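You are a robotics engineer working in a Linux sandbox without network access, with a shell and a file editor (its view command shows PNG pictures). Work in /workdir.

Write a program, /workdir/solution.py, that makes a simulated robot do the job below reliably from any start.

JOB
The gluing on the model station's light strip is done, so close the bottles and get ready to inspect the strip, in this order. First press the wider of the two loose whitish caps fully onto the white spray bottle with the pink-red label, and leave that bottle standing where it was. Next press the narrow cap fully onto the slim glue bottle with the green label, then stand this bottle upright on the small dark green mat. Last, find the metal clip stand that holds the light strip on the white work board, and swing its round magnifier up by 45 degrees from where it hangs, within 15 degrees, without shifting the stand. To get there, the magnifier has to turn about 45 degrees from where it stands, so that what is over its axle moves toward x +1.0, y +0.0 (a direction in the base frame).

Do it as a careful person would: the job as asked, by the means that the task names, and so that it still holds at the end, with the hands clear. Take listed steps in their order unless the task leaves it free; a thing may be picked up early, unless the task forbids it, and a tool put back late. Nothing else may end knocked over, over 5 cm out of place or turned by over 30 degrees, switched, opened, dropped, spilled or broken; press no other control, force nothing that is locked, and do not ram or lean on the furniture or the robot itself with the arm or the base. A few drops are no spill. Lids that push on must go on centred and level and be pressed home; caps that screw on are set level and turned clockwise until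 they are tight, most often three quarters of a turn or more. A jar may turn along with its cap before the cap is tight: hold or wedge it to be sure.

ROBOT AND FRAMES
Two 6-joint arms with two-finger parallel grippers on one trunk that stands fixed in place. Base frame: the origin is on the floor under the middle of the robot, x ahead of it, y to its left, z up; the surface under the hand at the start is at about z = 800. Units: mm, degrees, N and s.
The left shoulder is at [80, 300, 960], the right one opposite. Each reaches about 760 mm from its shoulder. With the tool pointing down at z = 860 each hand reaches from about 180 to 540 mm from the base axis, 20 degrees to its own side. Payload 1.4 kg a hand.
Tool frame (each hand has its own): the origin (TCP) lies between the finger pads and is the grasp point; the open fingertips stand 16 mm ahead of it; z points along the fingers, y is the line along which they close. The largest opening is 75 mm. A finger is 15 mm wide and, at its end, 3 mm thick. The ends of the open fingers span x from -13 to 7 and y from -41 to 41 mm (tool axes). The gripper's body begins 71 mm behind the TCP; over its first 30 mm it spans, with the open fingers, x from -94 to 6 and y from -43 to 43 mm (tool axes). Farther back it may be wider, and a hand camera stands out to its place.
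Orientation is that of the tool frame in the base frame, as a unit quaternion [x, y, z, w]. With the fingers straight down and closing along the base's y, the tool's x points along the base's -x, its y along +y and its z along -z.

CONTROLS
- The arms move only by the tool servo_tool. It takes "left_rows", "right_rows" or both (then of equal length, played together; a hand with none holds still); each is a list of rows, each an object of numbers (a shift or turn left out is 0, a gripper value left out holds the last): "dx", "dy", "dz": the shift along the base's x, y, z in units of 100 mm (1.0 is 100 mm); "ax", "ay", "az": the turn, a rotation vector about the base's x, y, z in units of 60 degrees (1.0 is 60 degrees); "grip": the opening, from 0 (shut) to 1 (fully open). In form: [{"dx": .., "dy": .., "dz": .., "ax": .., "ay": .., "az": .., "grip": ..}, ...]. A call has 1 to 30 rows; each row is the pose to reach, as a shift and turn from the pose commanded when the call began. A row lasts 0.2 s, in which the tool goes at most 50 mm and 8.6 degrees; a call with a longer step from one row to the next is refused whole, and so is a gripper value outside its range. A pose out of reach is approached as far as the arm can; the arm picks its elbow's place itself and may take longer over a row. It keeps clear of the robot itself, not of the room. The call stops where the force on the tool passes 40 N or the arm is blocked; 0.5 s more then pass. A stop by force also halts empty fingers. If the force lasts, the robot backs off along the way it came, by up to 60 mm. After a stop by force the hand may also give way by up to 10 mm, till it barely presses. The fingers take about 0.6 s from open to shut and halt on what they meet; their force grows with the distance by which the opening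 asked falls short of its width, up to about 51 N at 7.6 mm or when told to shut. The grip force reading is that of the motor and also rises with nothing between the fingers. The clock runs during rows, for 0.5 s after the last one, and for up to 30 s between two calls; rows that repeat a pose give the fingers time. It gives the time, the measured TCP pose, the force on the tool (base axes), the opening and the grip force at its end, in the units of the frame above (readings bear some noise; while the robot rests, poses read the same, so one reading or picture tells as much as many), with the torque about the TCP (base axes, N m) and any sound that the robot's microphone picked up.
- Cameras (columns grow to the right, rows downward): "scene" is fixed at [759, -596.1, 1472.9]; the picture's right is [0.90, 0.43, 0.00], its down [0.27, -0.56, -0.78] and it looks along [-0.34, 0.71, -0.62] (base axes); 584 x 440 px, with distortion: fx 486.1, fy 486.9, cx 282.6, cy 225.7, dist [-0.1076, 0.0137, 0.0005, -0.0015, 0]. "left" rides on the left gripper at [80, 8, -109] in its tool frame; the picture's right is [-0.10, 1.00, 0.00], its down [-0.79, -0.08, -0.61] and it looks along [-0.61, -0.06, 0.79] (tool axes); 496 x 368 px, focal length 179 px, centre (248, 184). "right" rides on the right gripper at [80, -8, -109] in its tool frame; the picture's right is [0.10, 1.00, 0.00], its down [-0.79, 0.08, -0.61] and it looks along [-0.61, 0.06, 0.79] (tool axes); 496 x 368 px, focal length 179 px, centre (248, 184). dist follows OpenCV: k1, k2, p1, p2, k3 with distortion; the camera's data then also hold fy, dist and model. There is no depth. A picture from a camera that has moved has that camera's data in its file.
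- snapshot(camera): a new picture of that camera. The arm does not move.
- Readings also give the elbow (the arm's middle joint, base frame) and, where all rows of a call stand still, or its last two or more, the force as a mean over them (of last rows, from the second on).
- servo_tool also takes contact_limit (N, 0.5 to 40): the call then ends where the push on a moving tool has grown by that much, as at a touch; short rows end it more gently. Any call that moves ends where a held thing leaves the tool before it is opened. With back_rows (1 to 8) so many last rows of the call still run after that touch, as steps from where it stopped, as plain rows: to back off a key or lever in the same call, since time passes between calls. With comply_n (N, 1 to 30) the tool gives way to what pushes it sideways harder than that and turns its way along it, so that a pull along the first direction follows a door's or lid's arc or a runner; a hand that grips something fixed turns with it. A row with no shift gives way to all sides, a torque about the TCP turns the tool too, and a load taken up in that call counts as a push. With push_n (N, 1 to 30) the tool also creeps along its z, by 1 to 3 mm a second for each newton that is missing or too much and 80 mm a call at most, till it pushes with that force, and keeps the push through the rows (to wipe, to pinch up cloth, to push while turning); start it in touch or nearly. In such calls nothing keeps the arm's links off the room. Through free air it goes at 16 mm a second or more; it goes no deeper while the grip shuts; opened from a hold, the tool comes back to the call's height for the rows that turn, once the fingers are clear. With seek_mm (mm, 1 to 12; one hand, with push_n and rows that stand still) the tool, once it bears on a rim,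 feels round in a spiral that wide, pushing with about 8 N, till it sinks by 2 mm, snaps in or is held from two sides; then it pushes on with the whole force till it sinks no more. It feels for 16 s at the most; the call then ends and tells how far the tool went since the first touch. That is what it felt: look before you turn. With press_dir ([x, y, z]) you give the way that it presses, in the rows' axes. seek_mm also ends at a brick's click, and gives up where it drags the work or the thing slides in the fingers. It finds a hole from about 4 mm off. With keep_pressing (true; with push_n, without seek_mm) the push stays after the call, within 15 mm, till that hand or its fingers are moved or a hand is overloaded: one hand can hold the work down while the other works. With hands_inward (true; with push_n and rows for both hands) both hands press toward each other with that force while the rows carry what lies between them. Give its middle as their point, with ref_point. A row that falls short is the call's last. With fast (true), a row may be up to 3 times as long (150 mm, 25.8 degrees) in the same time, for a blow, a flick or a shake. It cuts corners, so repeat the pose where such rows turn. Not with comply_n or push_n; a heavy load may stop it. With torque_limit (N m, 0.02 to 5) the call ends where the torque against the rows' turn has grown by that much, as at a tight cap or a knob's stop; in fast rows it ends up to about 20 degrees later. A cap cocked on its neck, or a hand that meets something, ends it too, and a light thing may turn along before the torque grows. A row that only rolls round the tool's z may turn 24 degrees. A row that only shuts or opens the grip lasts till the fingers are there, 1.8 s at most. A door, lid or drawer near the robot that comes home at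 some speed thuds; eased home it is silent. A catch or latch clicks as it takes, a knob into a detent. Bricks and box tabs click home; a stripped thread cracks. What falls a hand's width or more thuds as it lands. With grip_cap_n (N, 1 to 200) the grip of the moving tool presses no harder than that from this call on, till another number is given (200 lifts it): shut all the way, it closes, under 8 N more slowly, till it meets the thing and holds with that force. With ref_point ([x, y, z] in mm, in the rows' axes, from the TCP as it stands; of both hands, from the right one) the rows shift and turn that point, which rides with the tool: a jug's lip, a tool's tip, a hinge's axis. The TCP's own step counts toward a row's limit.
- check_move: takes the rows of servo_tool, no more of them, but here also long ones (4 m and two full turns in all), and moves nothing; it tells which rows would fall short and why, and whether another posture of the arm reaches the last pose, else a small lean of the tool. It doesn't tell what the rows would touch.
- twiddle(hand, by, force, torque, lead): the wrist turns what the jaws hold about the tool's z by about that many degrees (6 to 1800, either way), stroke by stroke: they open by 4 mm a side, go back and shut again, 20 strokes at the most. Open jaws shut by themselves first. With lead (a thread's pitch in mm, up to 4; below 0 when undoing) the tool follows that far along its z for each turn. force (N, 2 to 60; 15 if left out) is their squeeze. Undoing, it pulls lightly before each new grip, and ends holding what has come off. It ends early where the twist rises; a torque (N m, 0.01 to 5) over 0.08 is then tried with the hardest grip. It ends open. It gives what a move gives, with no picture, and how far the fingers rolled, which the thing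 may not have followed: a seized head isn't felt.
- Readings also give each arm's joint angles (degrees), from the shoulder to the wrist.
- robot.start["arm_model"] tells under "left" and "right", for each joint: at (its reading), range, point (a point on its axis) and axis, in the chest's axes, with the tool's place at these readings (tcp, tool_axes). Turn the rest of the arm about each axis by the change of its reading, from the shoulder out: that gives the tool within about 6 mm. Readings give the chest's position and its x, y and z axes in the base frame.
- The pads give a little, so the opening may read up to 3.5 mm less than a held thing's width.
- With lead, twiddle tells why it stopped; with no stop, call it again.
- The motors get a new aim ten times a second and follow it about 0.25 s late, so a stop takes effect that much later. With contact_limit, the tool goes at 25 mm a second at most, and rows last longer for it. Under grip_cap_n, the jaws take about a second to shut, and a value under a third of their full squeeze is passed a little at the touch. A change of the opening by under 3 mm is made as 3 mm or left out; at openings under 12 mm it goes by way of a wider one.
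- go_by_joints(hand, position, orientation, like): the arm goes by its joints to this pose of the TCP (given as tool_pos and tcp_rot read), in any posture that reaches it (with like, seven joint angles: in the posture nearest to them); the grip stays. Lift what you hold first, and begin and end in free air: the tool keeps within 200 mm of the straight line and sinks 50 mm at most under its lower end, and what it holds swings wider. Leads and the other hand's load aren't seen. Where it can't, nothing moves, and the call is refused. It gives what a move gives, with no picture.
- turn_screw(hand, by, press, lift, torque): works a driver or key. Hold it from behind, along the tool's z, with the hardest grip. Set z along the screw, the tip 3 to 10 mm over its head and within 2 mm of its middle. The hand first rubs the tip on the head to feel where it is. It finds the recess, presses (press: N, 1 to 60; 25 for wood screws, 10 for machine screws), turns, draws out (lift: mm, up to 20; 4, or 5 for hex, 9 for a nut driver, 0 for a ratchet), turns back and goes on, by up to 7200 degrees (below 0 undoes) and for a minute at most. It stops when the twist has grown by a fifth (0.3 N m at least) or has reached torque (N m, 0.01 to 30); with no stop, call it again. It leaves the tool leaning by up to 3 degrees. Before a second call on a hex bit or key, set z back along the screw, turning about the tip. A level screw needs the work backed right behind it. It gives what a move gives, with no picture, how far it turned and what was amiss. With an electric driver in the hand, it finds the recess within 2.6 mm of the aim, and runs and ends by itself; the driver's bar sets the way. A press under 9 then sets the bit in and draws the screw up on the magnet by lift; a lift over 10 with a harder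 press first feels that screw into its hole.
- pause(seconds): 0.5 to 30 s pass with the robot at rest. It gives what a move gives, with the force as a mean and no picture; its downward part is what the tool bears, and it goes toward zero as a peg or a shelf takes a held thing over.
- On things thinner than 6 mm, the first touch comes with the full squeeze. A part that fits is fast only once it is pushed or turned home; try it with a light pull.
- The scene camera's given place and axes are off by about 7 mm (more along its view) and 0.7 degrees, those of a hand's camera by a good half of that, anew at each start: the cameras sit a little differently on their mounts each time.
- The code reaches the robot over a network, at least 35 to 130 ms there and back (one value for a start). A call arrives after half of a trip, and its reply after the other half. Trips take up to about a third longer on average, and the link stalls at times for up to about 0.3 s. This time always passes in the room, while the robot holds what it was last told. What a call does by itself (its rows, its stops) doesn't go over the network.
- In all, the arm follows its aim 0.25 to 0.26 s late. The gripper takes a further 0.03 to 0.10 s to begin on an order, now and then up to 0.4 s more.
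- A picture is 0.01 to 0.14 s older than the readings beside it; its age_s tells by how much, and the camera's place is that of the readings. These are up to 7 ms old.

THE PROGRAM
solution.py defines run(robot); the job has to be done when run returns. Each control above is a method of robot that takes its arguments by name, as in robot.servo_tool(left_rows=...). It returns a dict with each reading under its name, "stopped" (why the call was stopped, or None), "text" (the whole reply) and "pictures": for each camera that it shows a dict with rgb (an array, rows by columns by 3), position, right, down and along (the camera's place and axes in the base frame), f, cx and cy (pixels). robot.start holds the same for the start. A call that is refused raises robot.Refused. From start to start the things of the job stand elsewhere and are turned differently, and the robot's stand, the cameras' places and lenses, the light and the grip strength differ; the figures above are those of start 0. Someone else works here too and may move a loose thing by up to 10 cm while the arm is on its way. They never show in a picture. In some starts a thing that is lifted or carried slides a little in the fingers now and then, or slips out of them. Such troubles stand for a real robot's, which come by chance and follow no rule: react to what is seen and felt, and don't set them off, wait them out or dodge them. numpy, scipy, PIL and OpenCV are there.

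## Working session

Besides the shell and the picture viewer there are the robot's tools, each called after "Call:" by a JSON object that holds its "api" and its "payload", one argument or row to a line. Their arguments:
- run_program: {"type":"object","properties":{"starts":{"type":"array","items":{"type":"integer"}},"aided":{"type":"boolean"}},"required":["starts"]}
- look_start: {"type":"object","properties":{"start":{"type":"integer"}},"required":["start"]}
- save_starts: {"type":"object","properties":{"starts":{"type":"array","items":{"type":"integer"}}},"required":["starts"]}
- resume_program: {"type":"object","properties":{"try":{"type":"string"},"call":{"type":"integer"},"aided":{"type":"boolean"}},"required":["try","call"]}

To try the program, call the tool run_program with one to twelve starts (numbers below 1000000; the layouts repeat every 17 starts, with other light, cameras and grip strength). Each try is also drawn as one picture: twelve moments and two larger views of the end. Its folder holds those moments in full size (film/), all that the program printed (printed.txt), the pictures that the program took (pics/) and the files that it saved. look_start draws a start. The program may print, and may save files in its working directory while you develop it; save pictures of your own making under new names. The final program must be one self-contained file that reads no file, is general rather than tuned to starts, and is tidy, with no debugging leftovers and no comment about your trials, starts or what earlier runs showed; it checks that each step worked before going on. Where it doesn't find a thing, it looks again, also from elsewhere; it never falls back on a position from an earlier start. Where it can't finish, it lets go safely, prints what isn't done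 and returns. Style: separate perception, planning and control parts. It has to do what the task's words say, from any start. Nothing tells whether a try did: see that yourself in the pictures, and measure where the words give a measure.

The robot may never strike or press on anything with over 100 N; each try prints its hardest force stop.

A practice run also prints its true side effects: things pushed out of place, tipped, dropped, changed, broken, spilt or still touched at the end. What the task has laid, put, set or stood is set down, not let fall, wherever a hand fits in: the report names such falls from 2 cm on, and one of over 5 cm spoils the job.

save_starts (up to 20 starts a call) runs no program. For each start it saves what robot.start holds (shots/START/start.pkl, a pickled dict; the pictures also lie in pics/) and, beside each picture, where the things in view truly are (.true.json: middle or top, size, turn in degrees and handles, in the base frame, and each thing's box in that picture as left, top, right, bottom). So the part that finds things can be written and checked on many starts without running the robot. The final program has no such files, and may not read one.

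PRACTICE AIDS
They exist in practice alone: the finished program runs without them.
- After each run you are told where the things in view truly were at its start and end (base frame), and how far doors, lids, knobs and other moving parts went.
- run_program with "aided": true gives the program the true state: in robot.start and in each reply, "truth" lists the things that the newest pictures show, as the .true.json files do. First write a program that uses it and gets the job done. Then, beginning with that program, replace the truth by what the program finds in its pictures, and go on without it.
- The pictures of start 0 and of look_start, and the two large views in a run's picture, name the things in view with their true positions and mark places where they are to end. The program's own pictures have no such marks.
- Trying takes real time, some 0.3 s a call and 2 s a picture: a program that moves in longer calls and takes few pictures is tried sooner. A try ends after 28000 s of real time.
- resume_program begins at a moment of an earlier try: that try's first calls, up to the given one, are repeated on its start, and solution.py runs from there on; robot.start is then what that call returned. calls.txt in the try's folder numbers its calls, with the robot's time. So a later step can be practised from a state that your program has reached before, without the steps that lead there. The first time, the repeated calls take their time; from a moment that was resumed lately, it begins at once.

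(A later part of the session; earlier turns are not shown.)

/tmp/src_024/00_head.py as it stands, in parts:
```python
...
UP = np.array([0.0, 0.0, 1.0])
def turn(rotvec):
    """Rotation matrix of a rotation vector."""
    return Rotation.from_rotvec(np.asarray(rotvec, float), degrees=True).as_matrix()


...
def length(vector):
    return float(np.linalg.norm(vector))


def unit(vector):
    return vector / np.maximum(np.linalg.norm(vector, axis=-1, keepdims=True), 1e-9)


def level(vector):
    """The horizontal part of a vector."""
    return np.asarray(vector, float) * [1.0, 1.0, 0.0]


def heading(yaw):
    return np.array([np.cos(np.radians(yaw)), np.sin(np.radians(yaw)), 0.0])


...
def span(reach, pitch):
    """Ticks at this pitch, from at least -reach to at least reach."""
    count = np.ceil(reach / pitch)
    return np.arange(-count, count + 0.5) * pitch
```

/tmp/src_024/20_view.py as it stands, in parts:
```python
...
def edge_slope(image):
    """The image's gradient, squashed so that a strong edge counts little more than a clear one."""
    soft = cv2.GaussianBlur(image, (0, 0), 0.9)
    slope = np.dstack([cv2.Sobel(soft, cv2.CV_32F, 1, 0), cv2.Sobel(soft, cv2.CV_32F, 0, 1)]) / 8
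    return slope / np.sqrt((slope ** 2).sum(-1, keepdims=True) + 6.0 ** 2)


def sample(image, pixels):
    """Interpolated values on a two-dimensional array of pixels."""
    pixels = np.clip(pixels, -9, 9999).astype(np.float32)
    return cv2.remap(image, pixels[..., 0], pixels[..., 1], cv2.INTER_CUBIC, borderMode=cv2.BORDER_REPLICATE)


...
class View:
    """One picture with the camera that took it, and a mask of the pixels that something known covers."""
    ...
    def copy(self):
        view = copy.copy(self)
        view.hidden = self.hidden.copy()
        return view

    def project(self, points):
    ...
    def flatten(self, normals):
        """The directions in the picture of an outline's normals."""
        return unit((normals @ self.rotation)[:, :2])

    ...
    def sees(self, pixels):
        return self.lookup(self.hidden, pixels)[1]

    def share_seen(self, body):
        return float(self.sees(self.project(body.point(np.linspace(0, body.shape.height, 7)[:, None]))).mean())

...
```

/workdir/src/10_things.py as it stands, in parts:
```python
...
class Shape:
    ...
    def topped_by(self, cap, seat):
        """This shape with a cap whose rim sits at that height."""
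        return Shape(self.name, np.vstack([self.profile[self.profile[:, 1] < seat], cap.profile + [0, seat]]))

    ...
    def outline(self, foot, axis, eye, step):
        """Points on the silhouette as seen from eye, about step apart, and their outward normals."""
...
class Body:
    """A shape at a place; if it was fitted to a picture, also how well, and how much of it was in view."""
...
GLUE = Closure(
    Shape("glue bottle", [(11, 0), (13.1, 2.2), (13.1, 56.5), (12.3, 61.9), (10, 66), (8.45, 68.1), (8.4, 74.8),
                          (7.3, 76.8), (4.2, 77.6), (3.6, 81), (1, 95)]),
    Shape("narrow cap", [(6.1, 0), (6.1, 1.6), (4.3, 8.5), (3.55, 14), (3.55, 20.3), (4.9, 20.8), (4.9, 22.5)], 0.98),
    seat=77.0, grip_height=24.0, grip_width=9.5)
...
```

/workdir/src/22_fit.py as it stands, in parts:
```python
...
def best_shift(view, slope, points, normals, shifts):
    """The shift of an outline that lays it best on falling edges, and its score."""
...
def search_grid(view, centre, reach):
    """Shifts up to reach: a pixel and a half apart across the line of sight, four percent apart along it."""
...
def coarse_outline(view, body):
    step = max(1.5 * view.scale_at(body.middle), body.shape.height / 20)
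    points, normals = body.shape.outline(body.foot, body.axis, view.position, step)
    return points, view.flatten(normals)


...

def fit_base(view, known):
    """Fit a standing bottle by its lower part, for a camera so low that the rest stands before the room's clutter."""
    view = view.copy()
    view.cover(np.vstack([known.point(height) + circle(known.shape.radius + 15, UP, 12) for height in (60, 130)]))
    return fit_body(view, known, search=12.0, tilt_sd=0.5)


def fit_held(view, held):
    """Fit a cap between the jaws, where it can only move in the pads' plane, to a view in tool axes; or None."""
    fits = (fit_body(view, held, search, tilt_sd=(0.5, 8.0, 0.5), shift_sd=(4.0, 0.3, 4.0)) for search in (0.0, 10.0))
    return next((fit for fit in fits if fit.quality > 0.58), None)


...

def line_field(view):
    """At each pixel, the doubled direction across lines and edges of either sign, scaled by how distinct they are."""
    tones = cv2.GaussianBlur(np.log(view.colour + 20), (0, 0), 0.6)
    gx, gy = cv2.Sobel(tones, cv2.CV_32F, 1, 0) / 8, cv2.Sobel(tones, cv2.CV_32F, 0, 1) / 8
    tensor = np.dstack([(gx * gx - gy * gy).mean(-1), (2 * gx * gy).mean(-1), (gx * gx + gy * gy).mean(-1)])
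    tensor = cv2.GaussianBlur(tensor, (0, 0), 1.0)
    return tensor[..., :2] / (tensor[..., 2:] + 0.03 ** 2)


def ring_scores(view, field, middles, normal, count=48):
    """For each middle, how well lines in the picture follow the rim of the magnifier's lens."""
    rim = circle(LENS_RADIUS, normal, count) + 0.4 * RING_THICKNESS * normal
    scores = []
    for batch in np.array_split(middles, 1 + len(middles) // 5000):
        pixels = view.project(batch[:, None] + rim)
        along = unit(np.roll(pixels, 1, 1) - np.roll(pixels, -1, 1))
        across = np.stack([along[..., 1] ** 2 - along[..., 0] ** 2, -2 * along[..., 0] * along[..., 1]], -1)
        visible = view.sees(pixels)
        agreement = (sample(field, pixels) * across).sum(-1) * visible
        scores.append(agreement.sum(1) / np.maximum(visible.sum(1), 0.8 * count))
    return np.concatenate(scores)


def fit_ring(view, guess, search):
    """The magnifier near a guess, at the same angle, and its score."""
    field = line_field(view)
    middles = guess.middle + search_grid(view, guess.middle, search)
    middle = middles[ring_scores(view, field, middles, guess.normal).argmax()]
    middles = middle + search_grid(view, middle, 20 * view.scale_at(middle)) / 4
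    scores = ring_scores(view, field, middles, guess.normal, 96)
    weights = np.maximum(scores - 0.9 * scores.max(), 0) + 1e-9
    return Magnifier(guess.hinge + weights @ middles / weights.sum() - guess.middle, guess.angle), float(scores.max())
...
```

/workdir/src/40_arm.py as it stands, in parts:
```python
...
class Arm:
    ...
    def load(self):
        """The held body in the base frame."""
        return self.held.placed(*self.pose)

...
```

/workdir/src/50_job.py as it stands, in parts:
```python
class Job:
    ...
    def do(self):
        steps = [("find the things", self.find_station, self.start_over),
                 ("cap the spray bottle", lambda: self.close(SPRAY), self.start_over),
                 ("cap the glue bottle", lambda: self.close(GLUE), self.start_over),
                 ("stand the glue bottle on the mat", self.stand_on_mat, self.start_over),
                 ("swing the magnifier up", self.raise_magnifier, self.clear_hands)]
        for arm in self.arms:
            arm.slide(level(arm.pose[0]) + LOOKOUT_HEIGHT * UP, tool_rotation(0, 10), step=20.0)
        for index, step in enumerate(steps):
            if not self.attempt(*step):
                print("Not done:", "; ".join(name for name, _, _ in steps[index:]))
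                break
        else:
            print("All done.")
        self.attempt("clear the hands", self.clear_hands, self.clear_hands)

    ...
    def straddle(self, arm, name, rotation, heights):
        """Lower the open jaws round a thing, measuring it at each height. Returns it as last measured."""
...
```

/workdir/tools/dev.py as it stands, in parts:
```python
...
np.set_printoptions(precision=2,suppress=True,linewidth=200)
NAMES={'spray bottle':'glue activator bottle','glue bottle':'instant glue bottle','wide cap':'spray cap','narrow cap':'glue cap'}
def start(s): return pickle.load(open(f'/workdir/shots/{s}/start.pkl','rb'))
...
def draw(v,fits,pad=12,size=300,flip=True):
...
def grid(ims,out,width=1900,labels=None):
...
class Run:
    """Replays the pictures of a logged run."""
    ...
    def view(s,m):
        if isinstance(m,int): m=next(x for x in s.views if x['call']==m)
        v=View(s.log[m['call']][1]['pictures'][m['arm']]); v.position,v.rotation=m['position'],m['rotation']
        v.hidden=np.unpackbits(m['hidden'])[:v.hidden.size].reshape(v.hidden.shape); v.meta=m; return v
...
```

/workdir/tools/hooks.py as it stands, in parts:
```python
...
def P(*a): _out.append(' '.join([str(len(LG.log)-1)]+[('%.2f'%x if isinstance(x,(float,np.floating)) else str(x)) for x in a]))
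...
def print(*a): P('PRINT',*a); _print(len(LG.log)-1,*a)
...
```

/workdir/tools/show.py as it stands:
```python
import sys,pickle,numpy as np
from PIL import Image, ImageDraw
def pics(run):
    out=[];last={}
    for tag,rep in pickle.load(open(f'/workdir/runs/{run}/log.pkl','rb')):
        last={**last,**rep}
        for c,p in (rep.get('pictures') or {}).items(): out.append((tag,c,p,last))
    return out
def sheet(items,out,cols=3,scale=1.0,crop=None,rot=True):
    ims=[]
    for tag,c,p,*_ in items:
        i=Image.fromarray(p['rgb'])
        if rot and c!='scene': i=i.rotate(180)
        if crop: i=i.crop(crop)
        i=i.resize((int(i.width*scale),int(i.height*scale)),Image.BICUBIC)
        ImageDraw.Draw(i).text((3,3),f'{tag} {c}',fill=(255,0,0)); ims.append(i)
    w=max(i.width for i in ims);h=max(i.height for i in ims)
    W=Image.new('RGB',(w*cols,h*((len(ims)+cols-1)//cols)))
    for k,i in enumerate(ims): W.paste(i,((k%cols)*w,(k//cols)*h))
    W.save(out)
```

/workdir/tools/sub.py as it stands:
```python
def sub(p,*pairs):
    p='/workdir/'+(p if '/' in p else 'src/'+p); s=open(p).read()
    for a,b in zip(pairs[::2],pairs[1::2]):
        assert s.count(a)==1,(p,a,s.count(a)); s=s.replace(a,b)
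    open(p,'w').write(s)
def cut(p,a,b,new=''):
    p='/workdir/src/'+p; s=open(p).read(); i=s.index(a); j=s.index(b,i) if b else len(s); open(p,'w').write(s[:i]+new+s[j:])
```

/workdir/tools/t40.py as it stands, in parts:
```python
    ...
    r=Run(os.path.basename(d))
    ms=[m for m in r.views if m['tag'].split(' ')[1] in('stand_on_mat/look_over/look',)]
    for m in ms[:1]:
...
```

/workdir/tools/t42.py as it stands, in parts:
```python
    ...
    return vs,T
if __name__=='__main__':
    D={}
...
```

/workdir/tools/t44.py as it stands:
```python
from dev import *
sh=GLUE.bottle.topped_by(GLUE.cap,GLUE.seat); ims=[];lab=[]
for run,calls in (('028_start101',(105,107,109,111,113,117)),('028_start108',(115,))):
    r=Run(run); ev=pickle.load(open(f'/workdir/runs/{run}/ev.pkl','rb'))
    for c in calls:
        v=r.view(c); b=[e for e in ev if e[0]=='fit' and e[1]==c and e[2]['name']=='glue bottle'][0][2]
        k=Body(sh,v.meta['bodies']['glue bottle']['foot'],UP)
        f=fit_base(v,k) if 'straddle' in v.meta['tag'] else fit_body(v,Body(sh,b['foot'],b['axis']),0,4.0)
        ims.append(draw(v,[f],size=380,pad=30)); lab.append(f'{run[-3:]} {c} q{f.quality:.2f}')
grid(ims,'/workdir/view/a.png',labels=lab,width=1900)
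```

View /workdir/view/a.png

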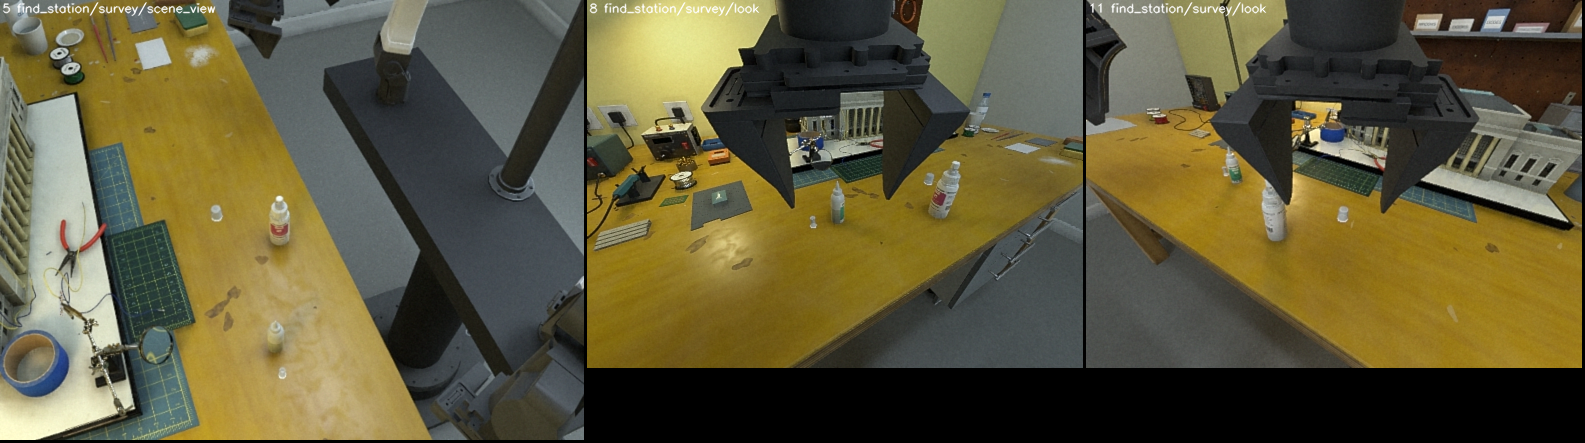

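```bash
cd /workdir/tools && sed -i 's/(105,107,109,111,113,117)/(104,107,109,111,113,117,138)/' t44.py && python t44.py
```

```text
(no output)
```

View /workdir/view/a.png

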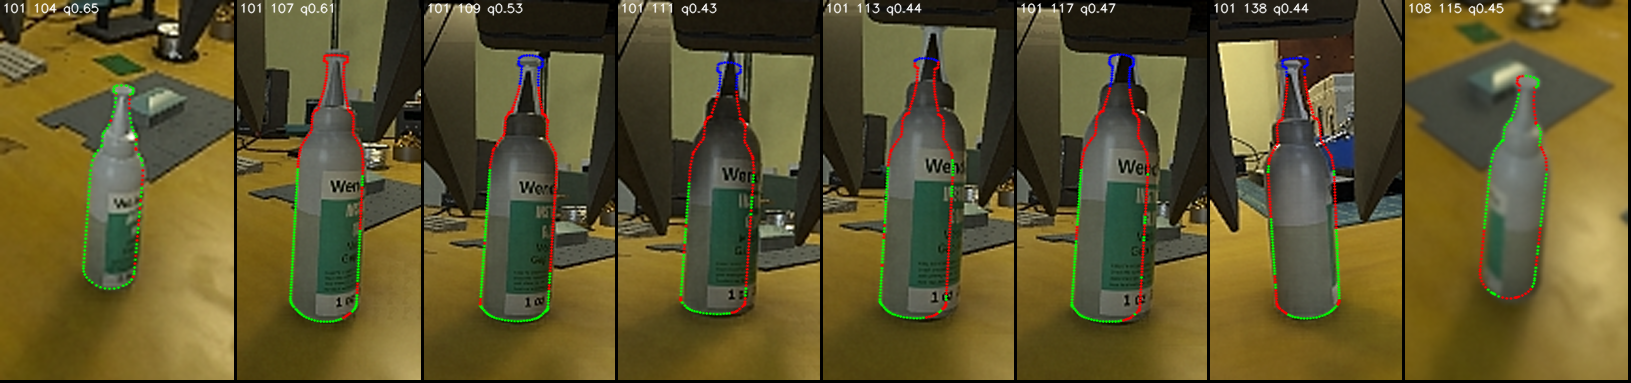

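```bash
cd /workdir && cat > tools/t45.py <<'EOF'
from dev import *
sh=GLUE.bottle.topped_by(GLUE.cap,GLUE.seat)
if not os.path.exists('/tmp/straddle.pkl'):
    D=[]
    for d in sorted(glob.glob('/workdir/runs/02[4678]*')):
        r=Run(os.path.basename(d)); last=-9
        for m in r.views:
            if 'carry/pick/straddle' in m['tag']:
                if m['call']-last>3: D.append((r.name,[]))
                last=m['call']; D[-1][1].append(r.view(m).__dict__)
    pickle.dump(D,open('/tmp/straddle.pkl','wb'))
D=pickle.load(open('/tmp/straddle.pkl','rb'))
def mk(d): v=View.__new__(View); v.__dict__.update(d); return v
def variant(v,mix,c,top):
    v=v.copy(); col=cv2.GaussianBlur(v.colour,(0,0),0.6)
    ratio=100*np.clip(v.pale/(col[...,0]+c),-1,top)
    v.pale=((1-mix)*v.pale+mix*ratio).astype(np.float32); v.slope=edge_slope(v.pale); return v
if __name__=='__main__':
  for par in [(0,10,.5),(1,10,.5),(1,10,.4),(1,25,.35),(.7,10,.45),(1,10,.3)]:
    S=[];Q=[];bad=[];Z=[]
    for name,vs in D:
        k=Body(sh,vs[0]['meta']['bodies']['glue bottle']['foot'],UP)
        F=[fit_base(variant(mk(d),*par),k) for d in vs]; P=np.array([f.foot for f in F]); u=unit(level(k.foot-vs[0]['position']))
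        s=np.ptp(P@u); S.append(s); Q.append(np.mean([f.quality for f in F])); Z.append((P[1:]-k.foot).mean(0)@np.c_[u,UP])
        if s>7: bad.append((name[2:].replace('_start','/'),round(s)))
    print(par,'spread med %.1f mean %.1f max %.1f q %.2f min %.2f'%(np.median(S),np.mean(S),max(S),np.mean(Q),min(Q)),'vs lookout',np.mean(Z,0),np.std(Z,0),bad)
EOF
cd tools && python t45.py
```

```text
(0, 10, 0.5) spread med 2.1 mean 5.0 max 28.4 q 0.56 min 0.29 vs lookout [5.29 0.19] [6.1  5.38] [('4/33', 21), ('4/41', 12), ('4/41', 22), ('6/43', 10), ('6/46', 11), ('6/48', 11), ('8/101', 28), ('8/101', 10), ('8/103', 10)]
(1, 10, 0.5) spread med 3.9 mean 5.4 max 22.9 q 0.55 min 0.31 vs lookout [ 9.87 -2.35] [4.88 5.73] [('4/41', 23), ('4/44', 14), ('6/46', 9), ('6/61', 13), ('7/32', 8), ('8/101', 10), ('8/102', 11), ('8/103', 8)]
(1, 10, 0.4) spread med 3.2 mean 4.8 max 23.3 q 0.55 min 0.21 vs lookout [ 8.96 -1.91] [4.91 5.78] [('4/41', 23), ('4/44', 13), ('6/46', 8), ('6/61', 12), ('8/101', 11), ('8/102', 12)]
(1, 25, 0.35) spread med 3.6 mean 5.0 max 22.7 q 0.53 min 0.25 vs lookout [ 8.65 -1.73] [5.01 5.77] [('4/41', 23), ('4/44', 11), ('6/46', 8), ('6/61', 12), ('8/101', 11), ('8/101', 7), ('8/102', 11)]
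(0.7, 10, 0.45) spread med 3.0 mean 4.8 max 23.1 q 0.55 min 0.29 vs lookout [ 7.92 -1.35] [5.9  5.58] [('4/20', 12), ('4/41', 8), ('4/41', 23), ('6/46', 9), ('7/32', 7), ('8/101', 11), ('8/101', 12), ('8/102', 11)]
(1, 10, 0.3) spread med 3.1 mean 3.8 max 11.8 q 0.55 min 0.14 vs lookout [ 7.24 -1.08] [5.58 5.85] [('4/44', 10), ('6/61', 12), ('8/101', 9), ('8/102', 11)]
```

```bash
cd /workdir && cat > tools/t46.py <<'EOF'
from t45 import *
def both(v,k):
    """polarity-free search for the whole outline along the line of sight"""
    field=line_field(v); f=fit_base(v,k); s=unit(f.foot+8*UP-v.position); out=[]
    for t in np.arange(-30,20.1,1.0):
        best=-9
        for lat in (-2,-1,0,1,2):
            b=Body(sh,f.foot+t*s+lat*unit(np.cross(UP,s)),f.axis); p,n=sh.outline(b.foot,b.axis,v.position,1.5); px=v.project(p); n=v.flatten(n)
            a=np.c_[n[:,0]**2-n[:,1]**2,2*n[:,0]*n[:,1]]; vis=v.sees(px)
            best=max(best,((sample(field,px[None])[0]*a).sum(-1)*vis).sum()/vis.sum())
        out.append((best,t))
    sc,t=max(out); return f,f.foot+t*s,sc
for name,vs in D:
    k=Body(sh,vs[0]['meta']['bodies']['glue bottle']['foot'],UP); u=unit(level(k.foot-vs[0]['position']))
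    R=[both(mk(d),k) for d in vs[:4]]
    print(name[2:].replace('_start','/').ljust(6),' '.join('%3.0f(%.1f)'%((f.foot-k.foot)@u,f.quality) for f,_,_ in R).ljust(36),'|',' '.join('%3.0f(%.1f)'%((p-k.foot)@u,s) for _,p,s in R))
EOF
cd tools && time python t46.py
```

```text
4/20    -2(0.7)  -3(0.6)  -5(0.5)  -3(0.5)  |  -2(0.7)  -0(0.7)   1(0.7)  -0(0.7)
4/23    -3(0.6)  -3(0.5)                    |  -4(0.6)  -4(0.7)
4/24     7(0.5)   8(0.4)   9(0.4)   9(0.4)  |   5(0.7)   6(0.7)   5(0.7)   5(0.7)
4/27    14(0.7)  14(0.6)  15(0.6)           |   7(0.6)  11(0.7)  10(0.7)
4/33    -1(0.7)  20(0.4)                    |  -4(0.6)  -7(0.6)
4/36     4(0.6)   4(0.5)                    |  -1(0.6)   0(0.6)
4/38    13(0.7)  11(0.7)  12(0.7)  12(0.6)  |  -0(0.6)   1(0.7)   2(0.7)   2(0.7)
4/41    -4(0.6)   8(0.4)   7(0.3)           |   5(0.6)   4(0.6)   3(0.7)
4/41    -4(0.4)  -5(0.4)  14(0.3)  16(0.2)  |   3(0.6)   4(0.6)   3(0.6)  10(0.6)
4/44    -3(0.7)  -4(0.5)                    |   2(0.7)   4(0.7)
6/20    -2(0.7)  -3(0.6)                    |  -2(0.7)  -0(0.7)
6/38    10(0.7)   7(0.7)   9(0.7)   7(0.6)  |  -3(0.6)  -2(0.7)  -1(0.8)  -4(0.7)
6/41     7(0.5)   7(0.4)   9(0.4)  10(0.4)  |   4(0.7)   6(0.7)   4(0.6)   5(0.7)
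6/43     0(0.6)  11(0.5)  10(0.5)           |   6(0.7)   6(0.8)   8(0.7)
6/46     2(0.8)   2(0.5)  13(0.4)  13(0.4)  |  12(0.6)  17(0.7)  12(0.7)  12(0.7)
6/47     8(0.7)   7(0.6)   7(0.6)   7(0.6)  |   2(0.7)   4(0.7)   4(0.7)   4(0.7)
6/48    -1(0.6)   9(0.6)   9(0.5)           |   3(0.6)   6(0.7)   4(0.6)
6/49     0(0.7)  -1(0.7)                    |  -5(0.7)  -3(0.7)
6/53    -2(0.6)  -2(0.6)                    |  -6(0.7)  -4(0.6)
6/61    -3(0.8)  -4(0.5)                    |   4(0.7)   4(0.7)
7/32     1(0.7)   0(0.7)                    |  -4(0.7)  -3(0.8)
7/47     9(0.7)  10(0.6)   9(0.6)           |   5(0.6)   6(0.7)   7(0.7)
8/100    6(0.6)   8(0.6)   8(0.6)   6(0.6)  |  -1(0.6)  -1(0.7)   1(0.7)  -0(0.8)
8/101   -1(0.6)  -5(0.5)  23(0.4)   9(0.5)  |  -2(0.6)  -2(0.7)  -6(0.6)  -5(0.7)
8/101   -0(0.8)  -3(0.5)   5(0.4)   7(0.5)  |   8(0.7)  12(0.7)  12(0.7)   9(0.7)
8/101    5(0.7)   2(0.6)   3(0.6)   3(0.6)  |  -1(0.7)   1(0.6)   1(0.6)   1(0.6)
8/102    2(0.8)   0(0.4)                    |   9(0.6)  16(0.5)
8/103    2(0.7)  13(0.4)  13(0.4)  12(0.4)  |  10(0.6)  12(0.7)  12(0.7)  11(0.7)
8/104    7(0.6)   7(0.5)   8(0.5)           |   1(0.6)   2(0.6)   3(0.6)
8/105    1(0.6)   1(0.5)                    |   0(0.6)   1(0.7)
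8/106    8(0.6)   6(0.6)   7(0.6)   6(0.7)  |  -0(0.6)  -3(0.7)  -3(0.7)  -5(0.7)
8/107   10(0.5)   7(0.5)   8(0.5)   7(0.5)  |   3(0.6)  -1(0.8)  -3(0.8)  -4(0.7)
8/108   -5(0.4)  -6(0.4)  -6(0.4)  -5(0.4)  | -11(0.6)  -8(0.7)  -9(0.7)  -9(0.7)
8/109    8(0.5)   9(0.4)                    |   5(0.6)   5(0.7)
real	0m52.370s
user	0m51.599s
sys	0m0.675s
```

```bash
cd /workdir && cp -r src /tmp/src_028 && cat > /tmp/p13.py <<'EOF'
import sys; sys.path.insert(0,'/workdir/tools')
from sub import sub,cut
cut('22_fit.py','def line_field(view)','def ring_scores')
cut('22_fit.py','def fit_base(view','def fit_held','''def line_field(view):
    """At each pixel, the doubled direction across lines and edges of either sign, scaled by how distinct they are."""
    tones = cv2.GaussianBlur(np.log(view.colour + 20), (0, 0), 0.6)
    gx, gy = cv2.Sobel(tones, cv2.CV_32F, 1, 0) / 8, cv2.Sobel(tones, cv2.CV_32F, 0, 1) / 8
    tensor = np.dstack([(gx * gx - gy * gy).mean(-1), (2 * gx * gy).mean(-1), (gx * gx + gy * gy).mean(-1)])
    tensor = cv2.GaussianBlur(tensor, (0, 0), 1.0)
    return tensor[..., :2] / (tensor[..., 2:] + 0.03 ** 2)


def doubled(directions):
    """Directions in the picture at twice their angle, so that opposite ones become the same."""
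    x, y = np.moveaxis(directions, -1, 0)
    return np.stack([x * x - y * y, 2 * x * y], -1)


def fit_in_clutter(view, known, search):
    """Fit a standing bottle by edges of either sign, for when it is not paler than all that lies behind it."""
    field, best, half = line_field(view), known, known.shape.height / 2
    for leans, reach, fineness in (([0.0], search, 2), (span(3, 1.0), 3.0, 3)):
        shifts, fits = search_grid(view, best.middle, fineness * reach) / fineness, []
        for lean in leans:
            axis = turn(lean * unit(level(known.middle - view.position))) @ UP
            body = Body(known.shape, best.middle - half * axis, axis)
            points, normals = coarse_outline(view, body)
            shift, score = best_shift(view, field, points, -doubled(normals), shifts)
            fits.append(Body(known.shape, body.middle + shift - half * UP, UP, score, view.share_seen(body)))
        best = max(fits, key=lambda fit: fit.quality)
    return best


''')
sub('22_fit.py','''        along = unit(np.roll(pixels, 1, 1) - np.roll(pixels, -1, 1))
        across = np.stack([along[..., 1] ** 2 - along[..., 0] ** 2, -2 * along[..., 0] * along[..., 1]], -1)
''','''        across = -doubled(unit(np.roll(pixels, 1, 1) - np.roll(pixels, -1, 1)))
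''')
EOF
python /tmp/p13.py; cat > tools/t47.py <<'EOF'
from t45 import *
t=time.time(); n=0
for name,vs in D:
    k=Body(sh,vs[0]['meta']['bodies']['glue bottle']['foot'],UP); u=unit(level(k.foot-vs[0]['position'])); F=np.array([u,np.cross(UP,u),UP]); R=[]; g=k
    for d in vs[:5]: g=fit_in_clutter(mk(d),g,15.0); R.append(g); n+=1
    P=np.array([F@(g.foot-k.foot) for g in R])
    print(name[2:].replace('_start','/').ljust(6),np.round(np.median(P,0)),'spread',np.round(np.ptp(P,0)),'q %.2f'%min(g.quality for g in R))
print((time.time()-t)/n)
rng=np.random.default_rng(0)
for d in sorted(glob.glob('/workdir/runs/02[48]*')):
    r=Run(os.path.basename(d)); o=r.name
    for m in r.views:
        if 'stand_on_mat' in m['tag'] and m['tag'].endswith('look_over/look') and 'glue bottle' in m['bodies']:
            v=r.view(m); k=Body(sh,m['bodies']['glue bottle']['foot'],UP)
            neg=[fit_in_clutter(v,Body(sh,k.foot+55*heading(a),UP),12.0) for a in (0,60,120,240,300)]
            o+=' | %.2f neg %.2f'%(fit_in_clutter(v,k,20.0).quality,max(x.quality for x in neg if length(x.foot-k.foot)>25))
    print(o)
EOF
cd tools && time python t47.py
```

```text
4/20   [-2. -7.  7.] spread [2. 3. 4.] q 0.65
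4/23   [-3. -7.  5.] spread [0. 0. 1.] q 0.64
4/24   [ 5. -4. -3.] spread [4. 3. 2.] q 0.62
4/27   [13. -0. -6.] spread [7. 1. 2.] q 0.60
4/33   [-1. -8.  3.] spread [1. 1. 1.] q 0.60
4/36   [ 5. -3.  4.] spread [12.  0.  7.] q 0.58
4/38   [ 3. -0.  8.] spread [4. 3. 3.] q 0.60
4/41   [ 4. -2. -3.] spread [2. 3. 1.] q 0.63
4/41   [ 4.  2. -7.] spread [7. 4. 4.] q 0.63
4/44   [ 0. -3. -4.] spread [2. 1. 0.] q 0.66
6/20   [-2. -6.  7.] spread [7. 2. 3.] q 0.66
6/38   [-1.  3. 10.] spread [2. 4. 1.] q 0.60
6/41   [ 4. -2. -2.] spread [5. 3. 4.] q 0.62
6/43   [ 8. -3. -5.] spread [4. 4. 1.] q 0.64
6/46   [14. -1. -8.] spread [8. 2. 1.] q 0.67
6/47   [ 4. -2. -5.] spread [3. 2. 2.] q 0.60
6/48   [ 3.  1. -4.] spread [0. 3. 1.] q 0.62
6/49   [-4. -3.  8.] spread [2. 1. 2.] q 0.64
6/53   [-4. -4.  7.] spread [0. 1. 1.] q 0.61
6/61   [ 3. -2. -5.] spread [3. 1. 1.] q 0.68
7/32   [ 0. -4.  6.] spread [1. 0. 2.] q 0.65
7/47   [ 9. -4. -5.] spread [5. 2. 2.] q 0.59
8/100  [ 7. -1.  8.] spread [12.  4.  8.] q 0.62
8/101  [-2. -8.  3.] spread [5. 5. 2.] q 0.60
8/101  [ 9. -3. -3.] spread [5. 2. 1.] q 0.61
8/101  [ 1. -4.  0.] spread [10.  3.  9.] q 0.62
8/102  [14. -3. -8.] spread [9. 2. 3.] q 0.61
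8/103  [12. -0. -6.] spread [5. 2. 3.] q 0.61
8/104  [ 3. -2.  3.] spread [12.  3.  7.] q 0.55
8/105  [ 1. -6.  5.] spread [0. 2. 0.] q 0.64
8/106  [-3.  4. 13.] spread [6. 1. 6.] q 0.59
8/107  [ 1. -0.  7.] spread [4. 2. 2.] q 0.59
8/108  [-7. -6. 10.] spread [3. 5. 2.] q 0.62
8/109  [ 4. -4. -3.] spread [2. 0. 1.] q 0.63
0.33191419081254436
024_start20 | 0.72 neg 0.30 | 0.67 neg 0.16
024_start23 | 0.75 neg 0.33 | 0.75 neg 0.15
024_start24 | 0.79 neg 0.42 | 0.68 neg 0.20 | 0.69 neg 0.65
024_start27 | 0.85 neg 0.37 | 0.74 neg 0.17
024_start33 | 0.72 neg 0.29 | 0.69 neg 0.20
024_start36 | 0.77 neg 0.21 | 0.78 neg 0.18
024_start38 | 0.75 neg 0.52 | -0.01 neg 0.12 | 0.03 neg 0.15 | 0.02 neg 0.12 | 0.02 neg 0.14
024_start41 | 0.77 neg 0.69 | 0.69 neg 0.21 | 0.69 neg 0.45 | 0.46 neg 0.62 | 0.72 neg 0.55
024_start43
024_start44 | 0.84 neg 0.47 | 0.73 neg 0.25
028_start100 | 0.80 neg 0.39 | 0.67 neg 0.18
028_start101 | 0.69 neg 0.42 | 0.81 neg 0.29 | 0.80 neg 0.42 | 0.66 neg 0.30
028_start102 | 0.86 neg 0.23 | 0.66 neg 0.16
028_start103 | 0.81 neg 0.48 | 0.72 neg 0.20
028_start104 | 0.78 neg 0.23 | 0.77 neg 0.15
028_start105 | 0.71 neg 0.26 | 0.68 neg 0.14
028_start106 | 0.76 neg 0.45 | 0.74 neg 0.23
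028_start107 | 0.70 neg 0.33 | 0.77 neg 0.21
028_start108 | 0.74 neg 0.29 | 0.67 neg 0.34 | 0.72 neg 0.14
028_start109 | 0.80 neg 0.40 | 0.76 neg 0.24
real	1m4.229s
user	1m3.007s
sys	0m1.016s
```

```bash
cd /workdir && cat > tools/t48.py <<'EOF'
from t45 import *
ims=[];lab=[]
for name,vs in D:
    k=Body(sh,vs[0]['meta']['bodies']['glue bottle']['foot'],UP); u=unit(level(k.foot-vs[0]['position'])); F=np.array([u,np.cross(UP,u),UP]); R=[]; g=k
    for d in vs[:5]: g=fit_in_clutter(mk(d),g,15.0); R.append(g)
    P=np.array([F@(g.foot-k.foot) for g in R])
    if np.ptp(P[:,0])>=7.5:
        print(name,[(int(p[0]),int(p[2]),round(g.quality,2)) for p,g in zip(P,R)])
        for d,g in list(zip(vs,R))[:2]:
            v=mk(d); g.uv=v.project(sh.outline(g.foot,UP,v.position,2.5)[0]); g.w=np.ones(len(g.uv)); ims.append(draw(v,[g],size=340,pad=14)); lab.append(name[-3:])
grid(ims,'/workdir/view/a.png',labels=lab,width=1900)
EOF
cd tools && python t48.py
```

```text
024_start36 [(0, 6, 0.58), (10, 0, 0.58)]
026_start46 [(8, -7, 0.67), (14, -8, 0.69), (16, -8, 0.68), (13, -7, 0.69)]
028_start100 [(0, 5, 0.62), (12, 11, 0.76), (9, 13, 0.74), (5, 5, 0.73)]
028_start101 [(-2, 0, 0.62), (1, -1, 0.63), (7, 7, 0.66), (0, 0, 0.63)]
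028_start102 [(9, -6, 0.61), (18, -9, 0.61)]
028_start104 [(0, 2, 0.55), (11, -3, 0.63), (3, 3, 0.62)]
```

View /workdir/view/a.png

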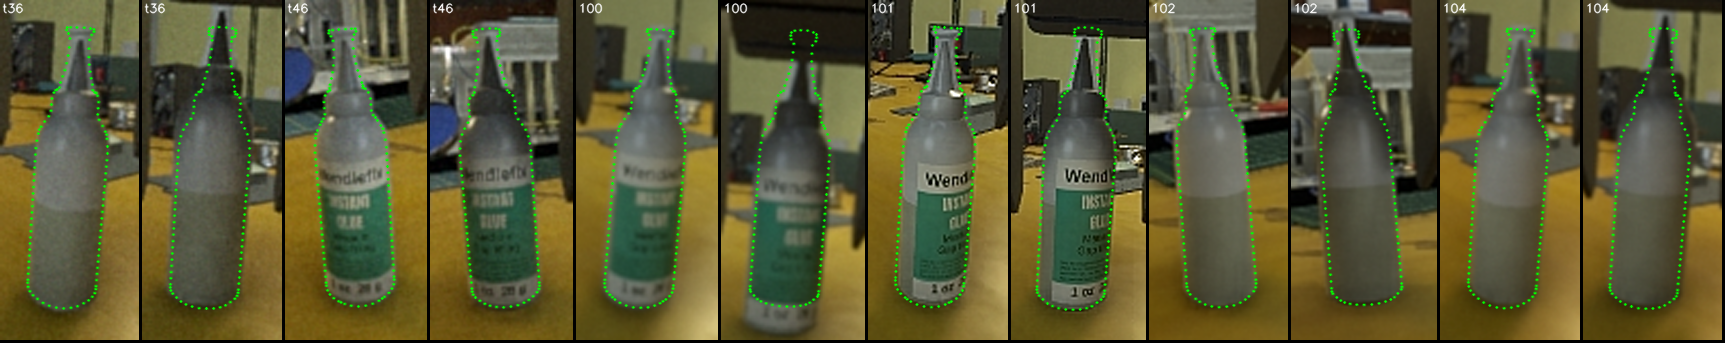

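```bash
cd /workdir && cat > /tmp/p14.py <<'EOF'
import sys; sys.path.insert(0,'/workdir/tools')
from sub import sub,cut
sub('22_fit.py','''            shift, score = best_shift(view, field, points, -doubled(normals), shifts)
''','''            weights = 1 + 3 * np.abs(normals[:, 1:])  # its ends and shoulders tell its distance
            shift, score = best_shift(view, field, points, -doubled(normals) * weights / weights.mean(), shifts)
''')
EOF
python /tmp/p14.py; cd tools; python t48.py; python t47.py | awk '/spread/{print $NF}' | sort -n | head -3 | tr '\n' ' '
```

```text
028_start102 [(7, -5, 0.55), (18, -9, 0.56)]
0.50 0.51 0.54 
```

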